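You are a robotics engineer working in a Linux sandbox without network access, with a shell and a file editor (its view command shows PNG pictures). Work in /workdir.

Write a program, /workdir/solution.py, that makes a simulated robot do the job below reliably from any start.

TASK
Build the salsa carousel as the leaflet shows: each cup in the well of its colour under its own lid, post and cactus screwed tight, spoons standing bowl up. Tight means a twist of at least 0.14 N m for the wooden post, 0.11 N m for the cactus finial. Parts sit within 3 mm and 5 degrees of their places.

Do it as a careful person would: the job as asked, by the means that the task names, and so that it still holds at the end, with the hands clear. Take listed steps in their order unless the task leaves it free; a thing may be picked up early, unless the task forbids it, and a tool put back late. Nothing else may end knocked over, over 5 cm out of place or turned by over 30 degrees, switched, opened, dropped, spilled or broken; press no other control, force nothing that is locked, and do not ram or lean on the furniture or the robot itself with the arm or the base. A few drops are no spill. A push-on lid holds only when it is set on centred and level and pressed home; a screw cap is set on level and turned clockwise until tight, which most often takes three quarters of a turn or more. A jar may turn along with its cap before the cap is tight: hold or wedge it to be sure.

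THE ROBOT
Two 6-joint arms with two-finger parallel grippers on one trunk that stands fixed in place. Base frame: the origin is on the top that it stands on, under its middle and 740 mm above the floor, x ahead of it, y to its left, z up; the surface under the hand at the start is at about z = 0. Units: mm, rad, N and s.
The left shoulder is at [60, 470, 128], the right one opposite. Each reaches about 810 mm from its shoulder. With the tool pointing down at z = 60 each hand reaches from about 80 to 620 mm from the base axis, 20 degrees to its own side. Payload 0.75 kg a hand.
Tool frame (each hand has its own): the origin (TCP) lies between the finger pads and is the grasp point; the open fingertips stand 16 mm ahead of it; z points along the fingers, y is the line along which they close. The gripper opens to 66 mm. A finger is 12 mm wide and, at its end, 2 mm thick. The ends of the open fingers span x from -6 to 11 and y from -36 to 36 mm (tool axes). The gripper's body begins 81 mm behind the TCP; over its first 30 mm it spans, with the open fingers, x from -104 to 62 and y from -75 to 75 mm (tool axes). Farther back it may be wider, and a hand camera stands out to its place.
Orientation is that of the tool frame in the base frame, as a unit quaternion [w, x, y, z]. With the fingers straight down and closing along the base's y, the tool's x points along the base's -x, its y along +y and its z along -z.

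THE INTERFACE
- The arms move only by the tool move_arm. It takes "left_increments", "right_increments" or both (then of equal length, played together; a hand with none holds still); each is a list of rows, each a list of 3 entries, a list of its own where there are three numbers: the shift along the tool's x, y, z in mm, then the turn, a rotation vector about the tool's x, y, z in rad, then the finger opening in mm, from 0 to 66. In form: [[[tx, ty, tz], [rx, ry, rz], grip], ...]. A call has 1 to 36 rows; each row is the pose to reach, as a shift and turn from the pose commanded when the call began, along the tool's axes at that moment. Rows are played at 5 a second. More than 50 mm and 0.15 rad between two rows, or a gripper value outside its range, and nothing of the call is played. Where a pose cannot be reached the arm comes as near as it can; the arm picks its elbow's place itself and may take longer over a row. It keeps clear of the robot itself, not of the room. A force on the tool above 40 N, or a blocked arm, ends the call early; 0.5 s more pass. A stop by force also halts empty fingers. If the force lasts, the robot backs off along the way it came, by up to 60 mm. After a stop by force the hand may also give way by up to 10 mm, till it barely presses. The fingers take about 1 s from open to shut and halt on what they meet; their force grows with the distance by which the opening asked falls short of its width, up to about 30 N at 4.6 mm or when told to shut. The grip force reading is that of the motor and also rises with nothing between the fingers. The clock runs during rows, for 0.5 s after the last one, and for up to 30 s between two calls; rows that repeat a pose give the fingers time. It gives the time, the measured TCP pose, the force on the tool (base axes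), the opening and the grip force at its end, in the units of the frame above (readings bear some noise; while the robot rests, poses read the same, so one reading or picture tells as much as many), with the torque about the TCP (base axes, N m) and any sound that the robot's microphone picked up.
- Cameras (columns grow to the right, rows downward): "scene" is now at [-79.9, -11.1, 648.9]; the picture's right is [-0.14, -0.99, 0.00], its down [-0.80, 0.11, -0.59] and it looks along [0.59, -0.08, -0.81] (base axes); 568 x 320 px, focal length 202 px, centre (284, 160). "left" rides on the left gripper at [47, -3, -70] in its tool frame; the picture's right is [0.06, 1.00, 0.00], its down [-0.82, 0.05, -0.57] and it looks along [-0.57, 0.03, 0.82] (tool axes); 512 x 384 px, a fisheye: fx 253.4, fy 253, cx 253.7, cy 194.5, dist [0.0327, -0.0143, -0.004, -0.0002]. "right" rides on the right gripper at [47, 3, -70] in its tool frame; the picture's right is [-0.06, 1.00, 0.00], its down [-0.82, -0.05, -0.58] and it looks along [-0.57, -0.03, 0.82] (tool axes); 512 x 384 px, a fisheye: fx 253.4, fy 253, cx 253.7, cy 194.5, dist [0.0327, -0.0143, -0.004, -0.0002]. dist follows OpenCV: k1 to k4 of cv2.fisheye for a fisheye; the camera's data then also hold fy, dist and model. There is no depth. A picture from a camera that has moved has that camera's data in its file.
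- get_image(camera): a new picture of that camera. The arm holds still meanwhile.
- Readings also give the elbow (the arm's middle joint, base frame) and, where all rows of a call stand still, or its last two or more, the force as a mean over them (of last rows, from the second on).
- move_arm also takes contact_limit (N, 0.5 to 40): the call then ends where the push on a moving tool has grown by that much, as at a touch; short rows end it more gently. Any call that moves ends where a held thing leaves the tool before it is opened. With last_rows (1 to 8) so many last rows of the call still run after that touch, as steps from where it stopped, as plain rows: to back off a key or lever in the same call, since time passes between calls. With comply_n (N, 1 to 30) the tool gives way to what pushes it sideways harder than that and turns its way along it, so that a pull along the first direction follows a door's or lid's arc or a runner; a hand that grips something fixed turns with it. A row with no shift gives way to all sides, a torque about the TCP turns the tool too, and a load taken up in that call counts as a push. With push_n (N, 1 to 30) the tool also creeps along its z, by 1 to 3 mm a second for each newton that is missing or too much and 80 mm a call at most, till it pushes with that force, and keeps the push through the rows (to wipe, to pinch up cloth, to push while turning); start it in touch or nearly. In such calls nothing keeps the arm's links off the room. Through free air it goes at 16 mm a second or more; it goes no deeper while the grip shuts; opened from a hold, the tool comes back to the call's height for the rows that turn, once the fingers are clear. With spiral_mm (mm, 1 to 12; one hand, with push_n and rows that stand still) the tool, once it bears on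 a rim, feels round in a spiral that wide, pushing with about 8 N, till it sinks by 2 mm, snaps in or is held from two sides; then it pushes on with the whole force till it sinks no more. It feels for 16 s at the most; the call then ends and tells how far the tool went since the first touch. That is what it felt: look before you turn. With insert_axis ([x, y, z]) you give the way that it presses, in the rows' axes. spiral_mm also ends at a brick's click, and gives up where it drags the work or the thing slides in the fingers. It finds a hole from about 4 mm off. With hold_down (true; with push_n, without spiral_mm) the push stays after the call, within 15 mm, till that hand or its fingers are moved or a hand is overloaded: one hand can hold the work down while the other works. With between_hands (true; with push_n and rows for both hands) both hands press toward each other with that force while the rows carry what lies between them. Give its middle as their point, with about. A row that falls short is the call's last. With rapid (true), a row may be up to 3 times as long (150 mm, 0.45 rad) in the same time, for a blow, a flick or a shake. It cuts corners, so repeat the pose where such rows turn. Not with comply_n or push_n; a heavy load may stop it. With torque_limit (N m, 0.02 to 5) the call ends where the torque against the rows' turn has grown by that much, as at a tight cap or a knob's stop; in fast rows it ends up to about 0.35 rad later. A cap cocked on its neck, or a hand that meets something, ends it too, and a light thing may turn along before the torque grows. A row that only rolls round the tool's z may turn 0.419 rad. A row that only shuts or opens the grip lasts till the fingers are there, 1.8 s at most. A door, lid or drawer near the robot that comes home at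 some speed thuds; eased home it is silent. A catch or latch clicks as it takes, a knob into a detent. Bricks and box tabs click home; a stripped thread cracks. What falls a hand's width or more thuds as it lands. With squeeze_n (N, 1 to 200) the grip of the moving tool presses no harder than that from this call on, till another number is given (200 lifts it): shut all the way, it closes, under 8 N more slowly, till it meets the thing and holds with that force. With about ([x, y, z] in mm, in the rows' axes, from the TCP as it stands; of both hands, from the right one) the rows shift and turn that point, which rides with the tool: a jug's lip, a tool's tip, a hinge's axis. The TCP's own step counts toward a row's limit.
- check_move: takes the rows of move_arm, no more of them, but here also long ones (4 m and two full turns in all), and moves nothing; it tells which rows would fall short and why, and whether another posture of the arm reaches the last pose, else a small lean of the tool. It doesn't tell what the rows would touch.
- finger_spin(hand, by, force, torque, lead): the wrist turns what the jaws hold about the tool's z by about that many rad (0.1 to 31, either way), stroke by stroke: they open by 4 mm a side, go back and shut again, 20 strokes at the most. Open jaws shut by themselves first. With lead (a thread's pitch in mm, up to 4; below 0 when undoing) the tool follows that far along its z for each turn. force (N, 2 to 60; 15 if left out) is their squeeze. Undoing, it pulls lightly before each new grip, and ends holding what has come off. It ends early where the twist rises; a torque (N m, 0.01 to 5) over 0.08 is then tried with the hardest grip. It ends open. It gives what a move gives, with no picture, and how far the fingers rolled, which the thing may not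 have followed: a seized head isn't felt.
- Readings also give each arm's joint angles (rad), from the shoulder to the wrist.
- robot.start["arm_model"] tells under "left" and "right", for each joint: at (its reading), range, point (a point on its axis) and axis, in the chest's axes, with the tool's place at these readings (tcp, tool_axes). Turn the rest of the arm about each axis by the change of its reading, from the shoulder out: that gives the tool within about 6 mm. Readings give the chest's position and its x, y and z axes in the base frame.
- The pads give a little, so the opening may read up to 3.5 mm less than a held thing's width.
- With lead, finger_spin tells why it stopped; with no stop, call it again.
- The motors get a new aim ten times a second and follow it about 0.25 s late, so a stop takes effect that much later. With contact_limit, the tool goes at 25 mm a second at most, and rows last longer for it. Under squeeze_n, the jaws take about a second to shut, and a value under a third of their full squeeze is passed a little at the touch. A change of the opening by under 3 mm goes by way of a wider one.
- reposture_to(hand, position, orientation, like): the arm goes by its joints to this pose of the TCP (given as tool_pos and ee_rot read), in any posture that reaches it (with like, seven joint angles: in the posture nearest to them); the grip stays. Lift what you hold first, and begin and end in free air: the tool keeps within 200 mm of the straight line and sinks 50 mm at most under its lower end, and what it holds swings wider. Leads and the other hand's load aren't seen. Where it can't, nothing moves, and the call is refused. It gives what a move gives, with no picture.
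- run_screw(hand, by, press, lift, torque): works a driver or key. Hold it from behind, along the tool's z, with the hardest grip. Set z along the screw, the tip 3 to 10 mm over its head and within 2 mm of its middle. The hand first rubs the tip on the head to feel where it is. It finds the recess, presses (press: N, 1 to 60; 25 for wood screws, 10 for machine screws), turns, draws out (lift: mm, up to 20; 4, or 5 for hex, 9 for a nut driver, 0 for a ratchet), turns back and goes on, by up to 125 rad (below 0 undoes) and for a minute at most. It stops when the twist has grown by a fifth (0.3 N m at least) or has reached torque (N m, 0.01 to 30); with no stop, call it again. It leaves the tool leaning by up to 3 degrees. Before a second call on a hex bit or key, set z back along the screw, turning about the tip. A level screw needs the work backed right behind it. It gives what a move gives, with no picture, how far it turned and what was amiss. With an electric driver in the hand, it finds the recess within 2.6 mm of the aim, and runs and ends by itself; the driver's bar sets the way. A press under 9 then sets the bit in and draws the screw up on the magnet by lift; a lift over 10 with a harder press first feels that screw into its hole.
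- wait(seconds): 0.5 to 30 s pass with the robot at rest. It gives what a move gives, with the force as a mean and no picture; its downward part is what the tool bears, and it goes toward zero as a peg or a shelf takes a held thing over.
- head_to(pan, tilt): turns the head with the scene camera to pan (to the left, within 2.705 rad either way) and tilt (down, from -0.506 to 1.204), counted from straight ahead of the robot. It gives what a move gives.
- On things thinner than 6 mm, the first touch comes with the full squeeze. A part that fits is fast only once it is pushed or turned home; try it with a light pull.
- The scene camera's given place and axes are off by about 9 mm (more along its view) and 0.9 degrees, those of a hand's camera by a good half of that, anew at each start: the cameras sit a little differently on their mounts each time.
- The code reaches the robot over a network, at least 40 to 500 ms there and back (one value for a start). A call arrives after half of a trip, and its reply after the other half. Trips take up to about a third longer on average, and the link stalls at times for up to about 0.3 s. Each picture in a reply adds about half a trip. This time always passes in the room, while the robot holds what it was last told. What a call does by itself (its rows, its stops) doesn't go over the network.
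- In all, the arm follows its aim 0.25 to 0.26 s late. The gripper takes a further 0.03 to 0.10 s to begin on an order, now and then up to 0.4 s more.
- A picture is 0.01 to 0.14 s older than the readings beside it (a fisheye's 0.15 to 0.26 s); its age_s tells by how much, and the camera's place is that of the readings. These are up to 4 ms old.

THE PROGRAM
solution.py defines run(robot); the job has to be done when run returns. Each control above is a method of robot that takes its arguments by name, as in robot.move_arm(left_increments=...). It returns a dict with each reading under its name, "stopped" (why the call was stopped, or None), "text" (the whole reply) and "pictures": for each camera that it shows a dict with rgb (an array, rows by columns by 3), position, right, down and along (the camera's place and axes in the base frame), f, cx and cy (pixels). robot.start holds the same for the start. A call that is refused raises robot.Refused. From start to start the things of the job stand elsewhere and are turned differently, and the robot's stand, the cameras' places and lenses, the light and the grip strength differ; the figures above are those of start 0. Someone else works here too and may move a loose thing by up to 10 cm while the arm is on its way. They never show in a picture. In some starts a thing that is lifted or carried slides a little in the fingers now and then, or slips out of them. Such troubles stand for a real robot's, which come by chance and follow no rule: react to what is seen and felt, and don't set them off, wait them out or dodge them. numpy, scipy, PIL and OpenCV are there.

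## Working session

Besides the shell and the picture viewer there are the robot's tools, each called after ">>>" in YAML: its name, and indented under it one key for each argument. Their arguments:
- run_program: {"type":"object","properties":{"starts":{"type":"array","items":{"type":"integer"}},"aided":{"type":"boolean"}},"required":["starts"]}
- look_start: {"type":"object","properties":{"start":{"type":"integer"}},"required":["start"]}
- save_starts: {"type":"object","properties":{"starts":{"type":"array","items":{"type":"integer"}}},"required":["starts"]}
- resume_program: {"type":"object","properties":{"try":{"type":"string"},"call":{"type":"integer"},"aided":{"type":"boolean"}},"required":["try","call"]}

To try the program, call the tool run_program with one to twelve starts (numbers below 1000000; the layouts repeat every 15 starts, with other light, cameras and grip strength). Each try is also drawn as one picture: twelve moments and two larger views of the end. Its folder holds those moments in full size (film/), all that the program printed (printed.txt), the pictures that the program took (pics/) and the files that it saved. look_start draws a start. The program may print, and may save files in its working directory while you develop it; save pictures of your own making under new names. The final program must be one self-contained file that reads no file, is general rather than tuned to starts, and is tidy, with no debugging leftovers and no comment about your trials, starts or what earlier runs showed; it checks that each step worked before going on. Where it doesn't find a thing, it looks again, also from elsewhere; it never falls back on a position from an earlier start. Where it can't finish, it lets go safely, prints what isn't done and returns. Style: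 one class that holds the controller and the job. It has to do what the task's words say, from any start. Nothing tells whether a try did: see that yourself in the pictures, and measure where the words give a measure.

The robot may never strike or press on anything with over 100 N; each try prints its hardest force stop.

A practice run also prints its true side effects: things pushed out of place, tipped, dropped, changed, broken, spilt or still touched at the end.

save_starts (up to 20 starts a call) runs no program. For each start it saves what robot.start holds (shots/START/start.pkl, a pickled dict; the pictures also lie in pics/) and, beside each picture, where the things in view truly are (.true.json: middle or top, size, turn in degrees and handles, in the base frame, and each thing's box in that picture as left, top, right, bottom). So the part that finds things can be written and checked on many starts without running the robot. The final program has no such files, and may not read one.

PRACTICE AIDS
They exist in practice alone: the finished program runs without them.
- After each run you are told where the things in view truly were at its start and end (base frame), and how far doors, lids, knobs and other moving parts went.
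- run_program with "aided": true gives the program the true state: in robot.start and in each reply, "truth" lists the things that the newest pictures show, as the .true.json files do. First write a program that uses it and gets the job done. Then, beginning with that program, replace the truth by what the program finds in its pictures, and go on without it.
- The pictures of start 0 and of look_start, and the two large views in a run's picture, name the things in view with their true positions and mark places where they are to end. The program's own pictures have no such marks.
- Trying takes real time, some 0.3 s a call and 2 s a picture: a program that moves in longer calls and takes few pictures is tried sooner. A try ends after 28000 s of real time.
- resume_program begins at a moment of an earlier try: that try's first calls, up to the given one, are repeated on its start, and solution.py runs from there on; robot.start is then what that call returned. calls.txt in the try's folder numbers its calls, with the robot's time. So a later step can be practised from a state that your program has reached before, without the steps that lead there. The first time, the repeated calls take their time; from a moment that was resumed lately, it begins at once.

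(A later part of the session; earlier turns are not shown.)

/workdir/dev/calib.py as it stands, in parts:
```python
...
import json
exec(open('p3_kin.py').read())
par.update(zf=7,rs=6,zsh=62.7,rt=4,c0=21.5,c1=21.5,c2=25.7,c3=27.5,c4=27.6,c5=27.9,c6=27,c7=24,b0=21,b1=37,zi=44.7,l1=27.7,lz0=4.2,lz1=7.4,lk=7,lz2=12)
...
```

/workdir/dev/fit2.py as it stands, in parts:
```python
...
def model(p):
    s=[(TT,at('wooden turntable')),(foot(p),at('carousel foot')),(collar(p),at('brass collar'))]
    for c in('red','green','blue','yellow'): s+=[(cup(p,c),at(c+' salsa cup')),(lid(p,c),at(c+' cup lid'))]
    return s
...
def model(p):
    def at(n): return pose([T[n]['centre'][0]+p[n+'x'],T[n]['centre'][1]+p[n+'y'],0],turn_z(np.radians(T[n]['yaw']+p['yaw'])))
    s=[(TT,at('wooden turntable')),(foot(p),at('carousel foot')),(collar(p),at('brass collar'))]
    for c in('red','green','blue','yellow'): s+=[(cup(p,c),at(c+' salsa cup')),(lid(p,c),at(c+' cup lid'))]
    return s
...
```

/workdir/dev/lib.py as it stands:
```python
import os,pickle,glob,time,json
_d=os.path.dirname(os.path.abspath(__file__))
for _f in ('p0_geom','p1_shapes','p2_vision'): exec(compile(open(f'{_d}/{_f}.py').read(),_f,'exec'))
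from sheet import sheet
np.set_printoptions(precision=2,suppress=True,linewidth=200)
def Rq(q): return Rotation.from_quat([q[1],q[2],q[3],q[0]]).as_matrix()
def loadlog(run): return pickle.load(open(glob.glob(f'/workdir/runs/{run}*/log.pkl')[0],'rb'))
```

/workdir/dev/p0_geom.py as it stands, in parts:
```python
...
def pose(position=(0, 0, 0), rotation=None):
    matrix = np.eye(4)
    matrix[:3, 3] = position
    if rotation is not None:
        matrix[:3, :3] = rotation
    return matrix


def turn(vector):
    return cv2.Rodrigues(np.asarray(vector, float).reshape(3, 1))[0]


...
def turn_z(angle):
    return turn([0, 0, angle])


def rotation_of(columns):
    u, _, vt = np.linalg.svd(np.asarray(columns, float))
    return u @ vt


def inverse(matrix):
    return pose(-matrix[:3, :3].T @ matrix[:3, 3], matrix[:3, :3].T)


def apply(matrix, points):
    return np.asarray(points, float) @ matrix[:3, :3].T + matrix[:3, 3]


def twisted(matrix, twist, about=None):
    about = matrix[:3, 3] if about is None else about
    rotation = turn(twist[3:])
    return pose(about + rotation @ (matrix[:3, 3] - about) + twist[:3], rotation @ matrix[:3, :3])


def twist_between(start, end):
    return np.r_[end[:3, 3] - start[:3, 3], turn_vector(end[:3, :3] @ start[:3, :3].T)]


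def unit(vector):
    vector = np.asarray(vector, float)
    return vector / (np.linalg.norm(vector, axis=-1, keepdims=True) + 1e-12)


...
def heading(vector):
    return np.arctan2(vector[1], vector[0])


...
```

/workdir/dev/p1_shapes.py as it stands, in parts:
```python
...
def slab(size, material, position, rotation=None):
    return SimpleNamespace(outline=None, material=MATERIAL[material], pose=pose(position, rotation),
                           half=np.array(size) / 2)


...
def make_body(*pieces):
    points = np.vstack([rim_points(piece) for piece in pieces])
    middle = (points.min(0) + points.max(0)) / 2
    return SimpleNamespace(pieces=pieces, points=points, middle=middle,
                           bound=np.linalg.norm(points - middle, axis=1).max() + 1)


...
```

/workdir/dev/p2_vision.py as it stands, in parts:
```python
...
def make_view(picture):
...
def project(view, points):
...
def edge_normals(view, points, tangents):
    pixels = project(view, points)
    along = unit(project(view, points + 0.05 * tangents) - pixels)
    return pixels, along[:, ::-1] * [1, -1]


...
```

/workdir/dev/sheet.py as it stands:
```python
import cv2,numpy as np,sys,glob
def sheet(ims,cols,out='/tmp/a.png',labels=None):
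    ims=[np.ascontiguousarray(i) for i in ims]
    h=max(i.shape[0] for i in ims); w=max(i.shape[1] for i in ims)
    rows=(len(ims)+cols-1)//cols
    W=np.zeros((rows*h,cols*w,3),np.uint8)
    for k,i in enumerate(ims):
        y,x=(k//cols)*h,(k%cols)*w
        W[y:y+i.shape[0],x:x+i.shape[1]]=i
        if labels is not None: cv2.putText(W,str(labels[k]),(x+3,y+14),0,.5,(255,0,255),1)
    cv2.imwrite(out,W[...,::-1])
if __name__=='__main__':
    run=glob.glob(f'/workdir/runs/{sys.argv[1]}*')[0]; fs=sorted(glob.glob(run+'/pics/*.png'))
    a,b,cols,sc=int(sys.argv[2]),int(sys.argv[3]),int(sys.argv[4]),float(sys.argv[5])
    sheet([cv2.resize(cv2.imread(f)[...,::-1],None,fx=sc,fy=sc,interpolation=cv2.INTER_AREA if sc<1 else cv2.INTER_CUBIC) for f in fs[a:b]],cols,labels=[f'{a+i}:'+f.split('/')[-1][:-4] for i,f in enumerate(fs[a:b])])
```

View /tmp/a.png

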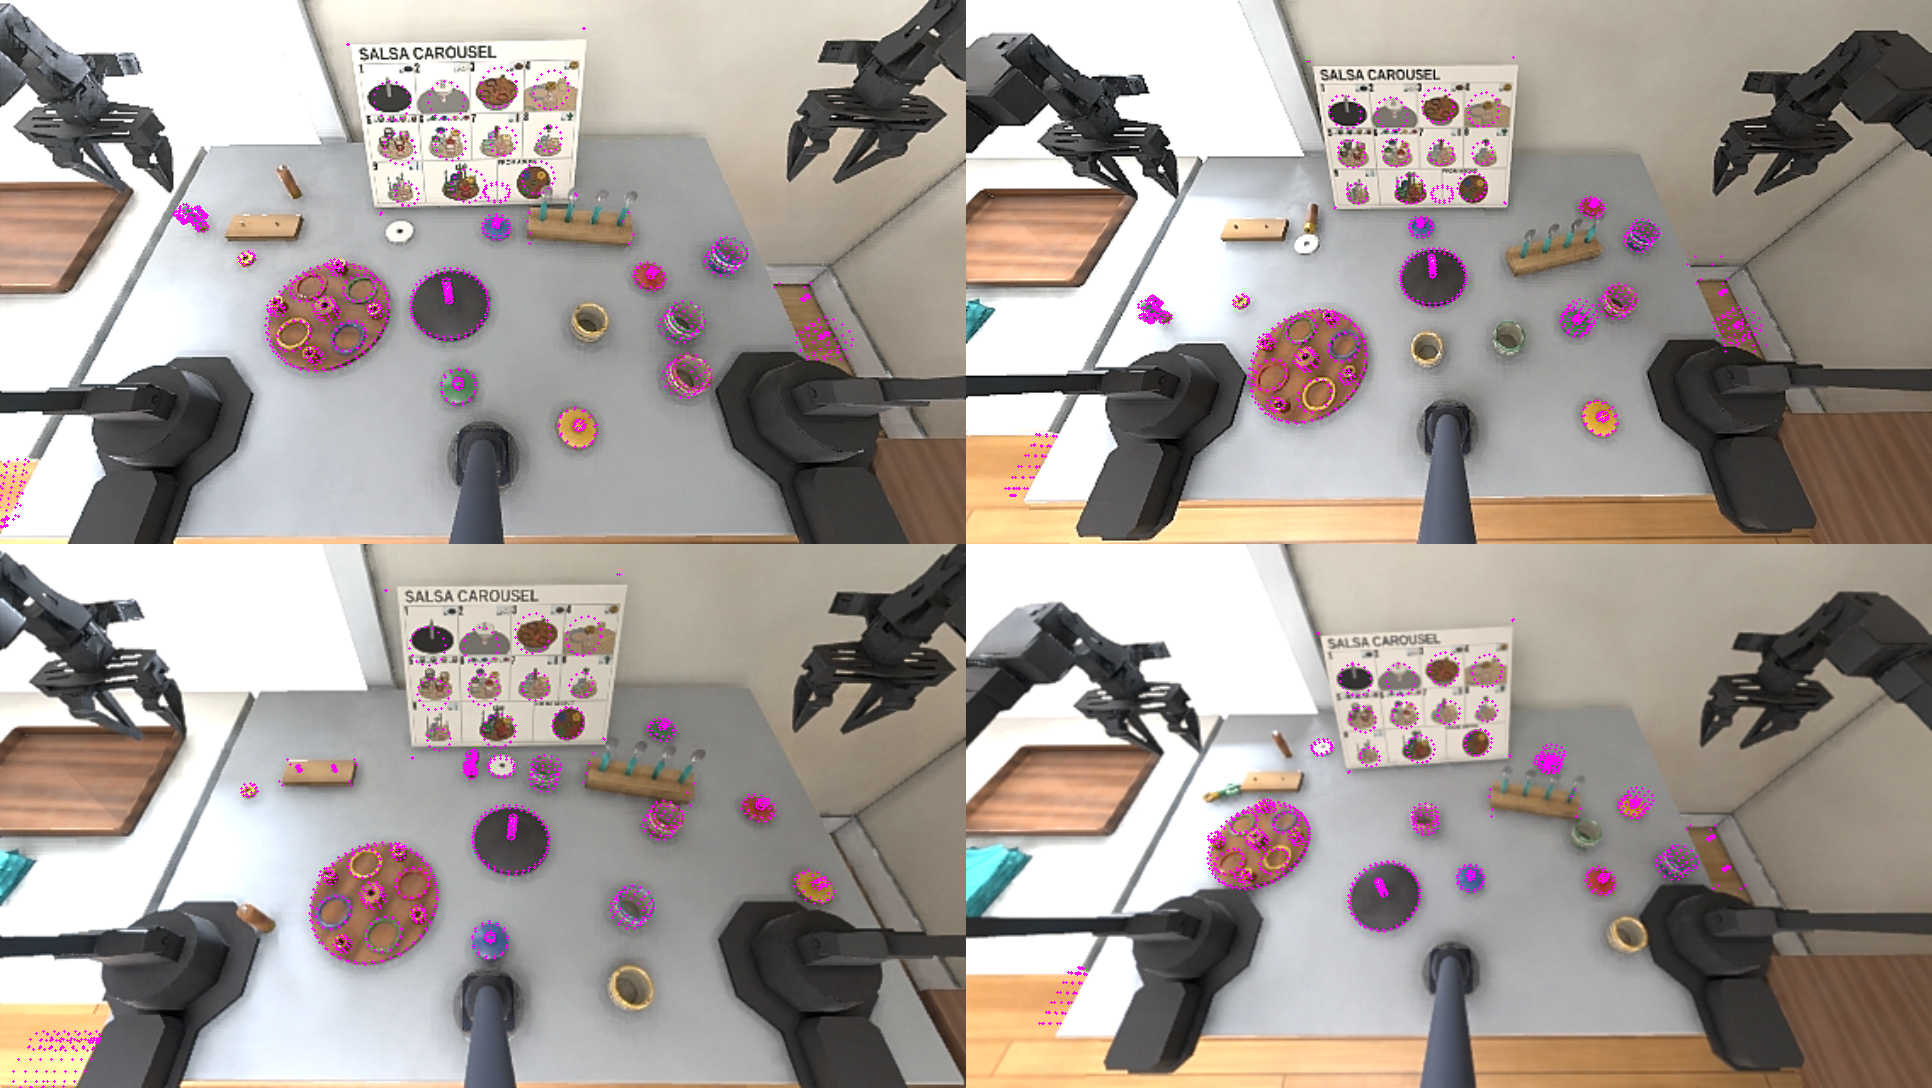

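```bash
cd /workdir/dev; cp p3_kin.py old_p3_kin.py; sed -i "s/open('p3_kin.py')/open('old_p3_kin.py')/" calib.py
cat > p3_kin.py <<'E'

# ---------------------------------------------------------------------------------------------
# Arm kinematics. An error vector describes how the true arm differs from the one that is read.

JOINTS = [0, 1, 3, 4, 5, 6]
OFFSETS, SAG, BASE, LINKS, WRIST, DRIFT = (
    slice(0, 6), slice(6, 9), slice(9, 15), slice(15, 21), slice(21, 27), slice(27, 33))
DRIFT_SIGMA = np.r_[[0.4] * 3, [0.002] * 3]
ERROR_SIGMA = np.r_[0.015, 0.02, 0.02, 0.045, 0.045, 0.045, [0.008] * 3, 5, 5, 3, [0.008] * 3, [2.0] * 6,
                    1, 1, 2, [0.005] * 3, DRIFT_SIGMA]
NO_ERROR = np.zeros(len(ERROR_SIGMA))
PLAY = np.array([3, 12, 8.5, 4, 4, 4]) / 1000  # How far friction holds each joint behind its command.
DOWN = np.diag([-1.0, 1.0, -1.0])


def make_chain(model, chest):
    """The arm with all its joints at zero, where it stands straight up."""
    chain = SimpleNamespace(
        points=np.array(model["point"], float)[JOINTS] + chest, axes=unit(np.array(model["axis"], float)[JOINTS]),
        tool=pose(np.array(model["tcp"]) + chest, rotation_of(np.array(model["tool_axes"]).T)),
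        limits=np.array(model["range"])[JOINTS])
    chain.tool, chain.points, chain.axes = forward(chain, -np.array(model["at"])[JOINTS])
    return chain


def forward(chain, joints, error=NO_ERROR):
    """Tool pose, joint points and joint axes at these joint angles."""
    angles, shoulder = joints + error[OFFSETS], chain.points[1]
    upper, fore = np.sin(joints[1]), np.sin(joints[1] + joints[2])
    angles[[1, 2, 4]] += error[SAG] * [upper + fore, fore, np.sin(joints[1] + joints[2] + joints[4])]
    rotation = turn(error[BASE][3:])
    shift = error[BASE][:3] + shoulder - rotation @ shoulder
    points, axes = np.empty((6, 3)), np.empty((6, 3))
    for j in range(6):
        if j in (2, 3):
            shift = shift + rotation @ error[LINKS][3 * j - 6:3 * j - 3]
        points[j], axes[j] = rotation @ chain.points[j] + shift, rotation @ chain.axes[j]
        rotation = rotation @ turn(chain.axes[j] * angles[j])
        shift = points[j] - rotation @ chain.points[j]
    tool = pose(shift, rotation) @ chain.tool @ pose(error[WRIST][:3], turn(error[WRIST][3:]))
    return twisted(tool, error[DRIFT]), points, axes


def ideal_joints(chain, target):
    """Joint angles of a flawless arm, elbow up and wrist bent down, or None out of reach."""
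    shoulder, elbow, wrist = chain.points[[1, 2, 4]]
    upper, fore = np.linalg.norm(elbow - shoulder), np.linalg.norm(wrist - elbow)
    reach = apply(target @ inverse(chain.tool), wrist) - shoulder
    bend = (reach @ reach - upper ** 2 - fore ** 2) / (2 * upper * fore)
    if abs(bend) >= 1:
        return None
    bend = np.arccos(bend)
    lean = np.arctan2(np.hypot(*reach[:2]), reach[2]) - np.arctan2(fore * np.sin(bend), upper + fore * np.cos(bend))
    hand = (turn_z(heading(reach)) @ turn([0, lean + bend, 0])).T @ target[:3, :3] @ chain.tool[:3, :3].T
    crook = np.arctan2(*(elbow - shoulder)[[0, 2]])
    sense = np.sign(chain.axes[:, 2])
    return np.array([sense[0] * heading(reach), lean - crook, bend + crook, sense[3] * heading(hand[:, 2]),
                     np.arccos(np.clip(hand[2, 2], -1, 1)), sense[5] * np.arctan2(hand[2, 1], -hand[2, 0])])


def solve_joints(chain, target, error=NO_ERROR, rounds=3):
    """Joint readings at which the true tool is at the target, or None."""
    aim, joints = target, ideal_joints(chain, target)
    for _ in range(rounds):
        if joints is None:
            return None
        aim = aim @ inverse(forward(chain, joints, error)[0]) @ target
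        joints = ideal_joints(chain, aim)
    inside = joints is not None and (joints > chain.limits[:, 0] + 0.03).all() and (joints < chain.limits[:, 1] - 0.03).all()
    return joints if inside and joints[2] > 0.36 and joints[4] > 0.2 else None


def refine_joints(chain, joints, position):
    """Sharpens rounded joint readings by the tool's position."""
    tool, points, axes = forward(chain, joints)
    jacobian = np.cross(axes, tool[:3, 3] - points).T
    return joints + jacobian.T @ np.linalg.solve(jacobian @ jacobian.T + 300 ** 2 * np.eye(3), position - tool[:3, 3])


def error_jacobian(chain, joints, error):
    tool = forward(chain, joints, error)[0]
    return np.stack([twist_between(tool, forward(chain, joints, error + step)[0]) / step.max()
                     for step in np.diag(ERROR_SIGMA * 1e-3)], 1)


def eased(length):
    """Fractions of a way that is this many full steps long, starting and ending gently."""
    time = np.linspace(0, 1, int(np.ceil(1.25 * length + min(length, 1.0))) + 1)[1:]
    return np.where(time < 0.2, time ** 2 / 0.32, np.where(time > 0.8, 1 - (1 - time) ** 2 / 0.32, (time - 0.1) / 0.8))


# ---------------------------------------------------------------------------------------------
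# The gripper's shape, and clearances.

PAD = np.array([3.7, 0.0, 13.0])  # Where a thing is held: the middle of the pads, just behind their tips.
MAX_OPENING = 66.0
FINGER_OUTLINE = [((8.7, 1.67, 16), (19.4, 25.4, -38), 16), ((-1.2, 0, 16), (-27, 7.1, -55), 26),
                  ((8.7, 0, 16), (-1.2, 0, 16), 5)]
FINGER_HULLS = [[(8.7, 0, 16), (-1.2, 0, 16), (8.7, 1.7, 16), (-30, 7.5, -63), (19.4, 25.4, -38), (19.4, 5, -38),
                 (15, 26, -63)],
                [(x, y, z) for x, z in ((20, -40), (28, -46), (31, -54), (28, -62), (22, -81), (-35, -81), (-30, -63))
                 for y in (6.5, 29)]]
PALM = np.array([(x, y, z, 16) for x in np.linspace(-94, 52, 8) for y in np.linspace(-65, 65, 7)
                 for z in (-91, -120, -150) if z == -91 or x in (-94, 52) or abs(y) == 65] + [(47, 0, -76, 18)])
MAST = make_body(rod(52, 0, 45, "iron"), rod(26, 45, 560, "iron"))
ARM_BASE = make_body(rod(108, 0, 20, "iron"), rod(72, 20, 90, "iron"), rod(55, 90, 170, "iron"),
                     slab((110, 110, 80), "iron", (-130, 0, 40)))


def on_fingers(points, opening):
    """Points on one shut finger, repeated on both fingers at this opening."""
    points = np.array(points, float)
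    points[:, 1] += opening / 2
    mirrored = points.copy()
    mirrored[:, 1] *= -1
    return [points, mirrored]


def finger_edges(view, tool, opening):
    runs = [(start + np.linspace(0.05, 0.75, count)[:, None] * np.subtract(end, start), np.subtract(end, start))
            for start, end, count in FINGER_OUTLINE]
    points = np.vstack(on_fingers(np.vstack([run for run, _ in runs]), opening))
    tangents = np.vstack(on_fingers(np.vstack([np.tile(unit(along), (len(run), 1)) for run, along in runs]), 0))
    inside = np.repeat(np.vstack(on_fingers([(5, 6, -12)], opening)), len(points) // 2, 0)
    pixels, normals = edge_normals(view, apply(tool, points), tangents @ tool[:3, :3].T)
    normals *= np.sign(((pixels - project(view, apply(tool, inside))) * normals).sum(1))[:, None]
    return SimpleNamespace(points=points, normals=normals, contrast=np.tile([1.0, 0, 0], (len(points), 1)))


def hand_balls(opening):
    """Balls (x, y, z, radius) that fill the gripper."""
    finger = [(x, y, 16 - back, 0.05 * back) for back in (0, 4, 8, 13, 19, 26, 34, 43, 54, 66, 80)
              for x in np.linspace(-1.2 - 0.36 * back, 8.7 + (0.2 if back < 55 else 0.3) * back, 3)
              for y in (0.1 * back, min(1.7 + 0.44 * back, 29))]
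    return np.vstack([*on_fingers(finger, opening), PALM])


def make_solids(scene):
    pieces = [(piece, where @ piece.pose) for body, where in scene for piece in body.pieces]
    return SimpleNamespace(frames=np.array([frame for _, frame in pieces]), half=np.array([p.half for p, _ in pieces]),
                           turned=np.array([piece.outline is not None for piece, _ in pieces]))


def distances(solids, points):
    """The distance from each point to the nearest solid, where that is under 60 mm."""
    centres, reach = solids.frames[:, :3, 3], np.einsum("mij,mj->mi", abs(solids.frames[:, :3, :3]), solids.half) + 60
    near = ((centres + reach > points.min(0)) & (centres - reach < points.max(0))).all(1)
    local = abs((points - centres[near, None]) @ solids.frames[near, :3, :3])
    beyond, turned = local - solids.half[near, None], solids.turned[near]
    beyond[turned, :, 0] = np.hypot(local[turned, :, 0], local[turned, :, 1]) - solids.half[near][turned, :1]
    beyond[turned, :, 1] = -1e3
    return (np.linalg.norm(np.maximum(beyond, 0), axis=2) + np.minimum(beyond.max(2), 0)).min(0, initial=60)
E
sed -i "s/('p0_geom','p1_shapes','p2_vision')/('p0_geom','p1_shapes','p2_vision','p3_kin')/" lib.py
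python3 - <<'E'
from lib import *
L=loadlog('005'); st=L[0][1]
for h in('left','right'):
    ch=make_chain(st['arm_model'][h],np.array(st['chest position'])); print(ch.points,ch.axes,ch.tool,sep='\n')
    E=[];Q=[];P=[]
    for e in L:
        if e[0] in('move','hold') and e[1]==h:
            o=e[4]; q=np.array(o[h+'_joint angles'])[JOINTS]; T=pose(o[h+'_tool_pos'],Rq(o[h+'_ee_rot'])); E.append(twist_between(forward(ch,q)[0],T)*[1,1,1,57,57,57]); Q.append((solve_joints(ch,T)-q)*1000)
    print(np.mean(E,0),np.std(E,0),np.abs(E).max(0),np.abs(Q).max(0))
    mount=inverse(pose(st[h+'_tool_pos'],Rq(st[h+'_ee_rot'])))@make_view(st['pictures'][h]).pose
    M=[twist_between(mount,inverse(forward(ch,refine_joints(ch,np.array(e[3][h+'_joint angles'])[JOINTS],e[3][h+'_tool_pos']))[0])@make_view(e[2]).pose)*[1,1,1,57,57,57] for e in L if e[0]=='pic' and e[1]==h]
    print(np.median(M,0),np.median(np.abs(M-np.median(M,0)),0))
t=time.time()
for i in range(100): solve_joints(ch,T,ERROR_SIGMA*.5)
print(time.time()-t); print(twist_between(forward(ch,solve_joints(ch,T,ERROR_SIGMA*.8),ERROR_SIGMA*.8)[0],T)*1000)
print(eased(.3),eased(1),eased(5))
E
```

```text
[[ 60.   469.9   80.2 ]
 [ 60.   469.9  128.2 ]
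 [119.47 469.91 428.27]
 [119.5  469.93 628.33]
 [119.46 469.92 728.29]
 [119.44 469.92 833.11]]
[[ 0.  0. -1.]
 [ 0.  1.  0.]
 [ 0.  1.  0.]
 [ 0.  0. -1.]
 [ 0.  1.  0.]
 [ 0.  0. -1.]]
[[  1.     0.    -0.   119.33]
 [ -0.     1.    -0.   469.94]
 [  0.     0.     1.   928.02]
 [  0.     0.     0.     1.  ]]
[-0.09  0.09 -0.22  0.01  0.    0.  ] [0.25 0.24 0.28 0.06 0.06 0.07] [0.76 0.72 0.88 0.18 0.15 0.16] [3.4  2.28 3.7  2.51 3.42 4.6 ]
[ 0.1  -0.09  0.21  0.02  0.01  0.07] [0.22 0.1  0.09 0.01 0.02 0.02]
[[  60.   -470.1    80.2 ]
 [  60.   -470.1   128.2 ]
 [ 119.58 -470.13  428.24]
 [ 119.57 -470.05  628.2 ]
 [ 119.61 -470.09  728.18]
 [ 119.6  -470.1   832.89]]
[[ 0.  0.  1.]
 [ 0.  1.  0.]
 [ 0.  1. -0.]
 [-0.  0.  1.]
 [ 0.  1.  0.]
 [ 0. -0.  1.]]
[[   1.     -0.     -0.    119.48]
 [   0.      1.     -0.   -470.11]
 [   0.      0.      1.    927.9 ]
 [   0.      0.      0.      1.  ]]
[-0.05  0.08 -0.17 -0.01  0.    0.01] [0.25 0.23 0.31 0.07 0.06 0.06] [0.53 0.73 1.01 0.19 0.15 0.1 ] [1.97 2.93 3.51 2.16 3.43 2.51]
[ 0.03 -0.07  0.07  0.01 -0.08 -0.03] [0.09 0.13 0.08 0.02 0.04 0.02]
0.14847731590270996
[ 1.33 -2.36 -4.73  0.   -0.01 -0.01]
[1.] [0.29 0.71 1.  ] [0.05 0.19 0.34 0.5  0.66 0.81 0.95 1.  ]
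```

```bash
cd /workdir; ls -la . dev runs; cat dev/p0_geom.py dev/p1_shapes.py
```

```text
.:
total 32
drwxr-xr-x  7 agent agent 4096 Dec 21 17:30 .
drwxr-xr-x 22 root  root  4096 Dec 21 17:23 ..
drwxr-xr-x  2 agent agent 4096 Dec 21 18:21 dev
drwxr-xr-x  2 agent agent 4096 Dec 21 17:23 pics
drwxr-xr-x 19 agent agent 4096 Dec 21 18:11 runs
drwxr-xr-x 17 agent agent 4096 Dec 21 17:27 shots
-rw-r--r--  1 agent agent 2112 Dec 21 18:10 solution.py
drwxr-xr-x  3 agent agent 4096 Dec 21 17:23 start0

dev:
total 148
drwxr-xr-x 2 agent agent  4096 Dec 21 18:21 .
drwxr-xr-x 7 agent agent  4096 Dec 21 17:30 ..
-rw-r--r-- 1 agent agent  1890 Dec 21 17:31 base0.py
-rw-r--r-- 1 agent agent  2721 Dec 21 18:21 calib.py
-rw-r--r-- 1 agent agent  2203 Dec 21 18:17 det1.py
-rw-r--r-- 1 agent agent  4148 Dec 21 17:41 dv.py
-rw-r--r-- 1 agent agent  8013 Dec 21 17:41 eng.py
-rw-r--r-- 1 agent agent  1293 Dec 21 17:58 fing.py
-rw-r--r-- 1 agent agent  2988 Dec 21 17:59 fing2.py
-rw-r--r-- 1 agent agent  3098 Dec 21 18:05 fing3.py
-rw-r--r-- 1 agent agent  1668 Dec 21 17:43 fit2.py
-rw-r--r-- 1 agent agent  2024 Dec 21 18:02 fit3.py
-rw-r--r-- 1 agent agent  1589 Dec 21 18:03 fit4.py
-rw-r--r-- 1 agent agent   945 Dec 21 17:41 fit_tt.py
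-rw-r--r-- 1 agent agent  5120 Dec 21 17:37 geo.py
-rw-r--r-- 1 agent agent  2290 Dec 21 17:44 kin.py
-rw-r--r-- 1 agent agent   440 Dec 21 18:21 lib.py
-rw-r--r-- 1 agent agent  1331 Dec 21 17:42 models0.py
-rw-r--r-- 1 agent agent  1209 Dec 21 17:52 mot.py
-rw-r--r-- 1 agent agent   815 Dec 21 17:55 mot2.py
-rw-r--r-- 1 agent agent  3251 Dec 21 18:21 old_p3_kin.py
-rw-r--r-- 1 agent agent  2188 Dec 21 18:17 p0_geom.py
-rw-r--r-- 1 agent agent  5954 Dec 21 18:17 p1_shapes.py
-rw-r--r-- 1 agent agent 17102 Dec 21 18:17 p2_vision.py
-rw-r--r-- 1 agent agent  8394 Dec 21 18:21 p3_kin.py
-rw-r--r-- 1 agent agent   928 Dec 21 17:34 sheet.py
-rw-r--r-- 1 agent agent   950 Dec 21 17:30 undist.py

runs:
total 76
drwxr-xr-x 19 agent agent 4096 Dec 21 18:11 .
drwxr-xr-x  7 agent agent 4096 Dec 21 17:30 ..
drwxr-xr-x  3 agent agent 4096 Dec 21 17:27 002_start1
drwxr-xr-x  4 agent agent 4096 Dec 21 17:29 003_start0
drwxr-xr-x  4 agent agent 4096 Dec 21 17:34 004_start0
drwxr-xr-x  4 agent agent 4096 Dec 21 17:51 005_start1
drwxr-xr-x  3 agent agent 4096 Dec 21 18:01 006_start5
drwxr-xr-x  4 agent agent 4096 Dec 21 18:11 007_start17
drwxr-xr-x  4 agent agent 4096 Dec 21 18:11 007_start18
drwxr-xr-x  4 agent agent 4096 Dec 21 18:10 007_start19
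drwxr-xr-x  4 agent agent 4096 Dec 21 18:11 007_start20
drwxr-xr-x  4 agent agent 4096 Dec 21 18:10 007_start21
drwxr-xr-x  4 agent agent 4096 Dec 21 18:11 007_start22
drwxr-xr-x  4 agent agent 4096 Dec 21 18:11 007_start23
drwxr-xr-x  4 agent agent 4096 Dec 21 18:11 007_start24
drwxr-xr-x  4 agent agent 4096 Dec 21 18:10 007_start25
drwxr-xr-x  4 agent agent 4096 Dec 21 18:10 007_start26
drwxr-xr-x  4 agent agent 4096 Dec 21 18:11 007_start27
drwxr-xr-x  4 agent agent 4096 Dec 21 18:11 007_start28
"""Builds the salsa carousel with two arms, guided by the head and hand cameras."""
from itertools import combinations, product
from types import SimpleNamespace

import cv2
import numpy as np
from scipy.spatial.transform import Rotation

# ---------------------------------------------------------------------------------------------
# Poses: 4 x 4 matrices in mm. A twist is (shift, rotation vector) about a given point.

UP = np.array([0.0, 0.0, 1.0])


def pose(position=(0, 0, 0), rotation=None):
    matrix = np.eye(4)
    matrix[:3, 3] = position
    if rotation is not None:
        matrix[:3, :3] = rotation
    return matrix


def turn(vector):
    return cv2.Rodrigues(np.asarray(vector, float).reshape(3, 1))[0]


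def turn_vector(rotation):
    return Rotation.from_matrix(rotation).as_rotvec()


def turn_z(angle):
    return turn([0, 0, angle])


def rotation_of(columns):
    u, _, vt = np.linalg.svd(np.asarray(columns, float))
    return u @ vt


def inverse(matrix):
    return pose(-matrix[:3, :3].T @ matrix[:3, 3], matrix[:3, :3].T)


def apply(matrix, points):
    return np.asarray(points, float) @ matrix[:3, :3].T + matrix[:3, 3]


def twisted(matrix, twist, about=None):
    about = matrix[:3, 3] if about is None else about
    rotation = turn(twist[3:])
    return pose(about + rotation @ (matrix[:3, 3] - about) + twist[:3], rotation @ matrix[:3, :3])


def twist_between(start, end):
    return np.r_[end[:3, 3] - start[:3, 3], turn_vector(end[:3, :3] @ start[:3, :3].T)]


def unit(vector):
    vector = np.asarray(vector, float)
    return vector / (np.linalg.norm(vector, axis=-1, keepdims=True) + 1e-12)


def align(source, target):
    """The smallest rotation that takes one direction to another."""
    axis = np.cross(source, target)
    return turn(unit(axis) * np.arctan2(np.linalg.norm(axis), np.dot(source, target)))


def wrap(angle, period=2 * np.pi):
    return (angle + period / 2) % period - period / 2


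def heading(vector):
    return np.arctan2(vector[1], vector[0])


def level(angle):
    return np.array([np.cos(angle), np.sin(angle), 0.0])


def skew(v):
    return np.array([[0, -v[2], v[1]], [v[2], 0, -v[0]], [-v[1], v[0], 0.0]])


# ---------------------------------------------------------------------------------------------
# Shapes of the parts, made of turned pieces and slabs. They serve both vision and planning.

COLOURS = dict(
    table=(170, 170, 170), red=(200, 75, 75), yellow=(230, 190, 65), green=(70, 145, 85), blue=(65, 105, 185),
    wood=(180, 120, 78), pine=(200, 160, 112), hole=(45, 28, 15), brass=(215, 170, 50), bronze=(140, 95, 25),
    white=(240, 238, 232), shade=(110, 110, 108), iron=(65, 63, 62), steel=(185, 185, 188), cream=(160, 155, 135),
    teal=(50, 160, 150), paper=(215, 212, 200), print=(110, 75, 45), mixed=(150, 145, 130))
MATERIAL = {name: number for number, name in enumerate(COLOURS)}
WELL_COLOURS = ("yellow", "blue", "green", "red")
WELLS = [67.3 * level(np.pi / 4 + k * np.pi / 2) + 10 * UP for k in range(4)]
SOCKETS = [pose(86.3 * level(k * np.pi / 2) + 10 * UP, turn_z((k + 1) * np.pi / 2)) for k in range(4)]
RACK_HOLES = [pose((x, 0, 8)) for x in (-75, -25, 25, 75)]
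SIDEWAYS = turn([0, np.pi / 2, 0])


def lathe(profile, position=(0, 0, 0), rotation=None):
    """A turned piece. Each entry is (radius, height), with the material where a new one begins."""
    outline = np.array([entry[:2] for entry in profile], float)
    names = []
    for entry in profile[:-1]:
        names.append(entry[2] if len(entry) > 2 else names[-1])
    radius, middle = outline[:, 0].max(), (outline[:, 1].min() + outline[:, 1].max()) / 2
    return SimpleNamespace(
        outline=outline - [0, middle], material=np.array([MATERIAL[name] for name in names]),
        pose=pose(position, rotation) @ pose(middle * UP), half=np.array([radius, radius, np.ptp(outline[:, 1]) / 2]))


def rod(radius, low, high, material, position=(0, 0, 0), rotation=None):
    return lathe([(0, low, material), (radius, low), (radius, high), (0, high)], position, rotation)


def slab(size, material, position, rotation=None):
    return SimpleNamespace(outline=None, material=MATERIAL[material], pose=pose(position, rotation),
                           half=np.array(size) / 2)


def rim_points(piece):
    """Points round the two ends and the waist of a piece."""
    if piece.outline is None:
        return apply(piece.pose, np.array(list(product((-1, 1), repeat=3))) * piece.half)
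    count = int(np.clip(piece.half[0] / 2, 8, 48))
    circle = np.array([level(angle) for angle in np.arange(count) * 2 * np.pi / count])
    heights = np.linspace(-1, 1, 2 + int(piece.half[2] / 8))
    return apply(piece.pose, np.vstack([(circle + height * UP) * piece.half for height in heights]))


def make_body(*pieces):
    points = np.vstack([rim_points(piece) for piece in pieces])
    middle = (points.min(0) + points.max(0)) / 2
    return SimpleNamespace(pieces=pieces, points=points, middle=middle,
                           bound=np.linalg.norm(points - middle, axis=1).max() + 1)


def turntable_body():
    wells = [lathe([(28, 0, colour), (28, 4.4), (23.7, 4.4), (23.25, 0)], place)
             for colour, place in zip(WELL_COLOURS, WELLS)]
    sockets = [lathe([(10.5, 0, "bronze"), (10.5, 23.4, "brass"), (7.5, 23.4), (5.9, 21.5, "hole"), (5.9, 0)],
                     place[:3, 3]) for place in SOCKETS]
    return make_body(lathe([(6.4, 0, "wood"), (105, 0), (105, 10), (18, 10)]),
                     lathe([(18, 10, "wood"), (18, 34), (6.4, 34, "hole"), (6.4, 10), (6.4, 0)]), *wells, *sockets)


def cup_body(colour):
    return make_body(lathe([(0, 0, colour), (21.5, 0), (21.5, 5), (25.7, 12), (27.5, 21, "mixed"), (27.6, 28, "cream"),
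                            (27.6, 37, colour), (27.9, 44), (27, 46), (24, 44.7, "cream"), (23, 25), (17, 5), (0, 5)]))


def lid_body(colour):
    return make_body(lathe([(0, 0, colour), (22.5, 0), (22.5, 4.2), (27.7, 4.2), (27.7, 7.4), (7, 12)]),
                     lathe([(7, 12, colour), (7, 26.5), (5.5, 28), (0, 28)]))


def cactus_body():
    limbs = [lathe([(0, 29, "green"), (5, 33), (5, 50), (3, 52.5), (0, 52.5)], (x, 0, 0)) for x in (-18.7, 18.7)]
    return make_body(lathe([(3, 6, "hole"), (3, 0, "brass"), (11, 0, "bronze"), (11, 11.5, "brass"), (7.8, 11.5)]),
                     lathe([(7.8, 11.5, "green"), (7.8, 58.3), (6.3, 61.1), (3.8, 62.3), (0, 62.3)]), *limbs,
                     lathe([(0, -20, "green"), (5, -14), (5, 14), (0, 20)], (0, 0, 30), SIDEWAYS))


def leaflet_body():
    lean = turn([0, 0.5, 0])
    pictures = [(150, 215, 33, "iron"), (50, 208, 33, "shade"), (-50, 223, 34, "print"), (-150, 212, 34, "mixed"),
                (150, 128, 30, "mixed"), (50, 128, 30, "mixed"), (-55, 125, 27, "mixed"), (-150, 122, 24, "mixed"),
                (150, 36, 24, "mixed"), (22, 42, 35, "print"), (-126, 45, 34, "print")]
    return make_body(slab((8, 420, 310), "paper", lean @ [4, 0, 155], lean),
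                     *[rod(radius, -0.5, 0, colour, lean @ [0, y, z], lean @ SIDEWAYS)
                       for y, z, radius, colour in pictures])


FOOT = make_body(lathe([(0, 0, "iron"), (70, 0), (70, 7), (30, 12), (6, 12)]),
                 lathe([(6, 12, "steel"), (6, 62), (4, 62.7), (4, 77), (0, 77)]))
RING = make_body(lathe([(6.4, 0, "white"), (27, 0, "cream"), (27, 8, "white"), (6.4, 8, "shade"), (6.4, 0)]))
COLLAR = make_body(lathe([(6.4, 0, "brass"), (14, 0, "bronze"), (14, 8, "brass"), (6.4, 8, "hole"), (6.4, 0)]))
POST = make_body(lathe([(4, 8, "hole"), (4, 0, "brass"), (11.5, 0, "bronze"), (11.5, 12, "wood"), (11.5, 74.5),
                        (2.9, 74.5)]), lathe([(2.9, 74.5, "steel"), (2.9, 83), (0, 83)]))
SPOON = make_body(lathe([(0, 0, "teal"), (4, 0), (5.4, 2), (5.4, 66), (4, 70), (2, 70)]), rod(2, 70, 84, "mixed"),
                  *[rod(radius, -4, 1, "mixed", (0, 0, z), turn([-np.pi / 2, 0, 0]))
                    for radius, z in ((11, 95), (11, 105))])
RACK = make_body(slab((200, 56, 30), "pine", (0, 0, 15)))
PEG_BLOCK = make_body(slab((140, 56, 15), "pine", (0, 0, 7.5)), *[rod(3, 15, 27, "pine", (x, 0, 0)) for x in (-36, 36)])
```

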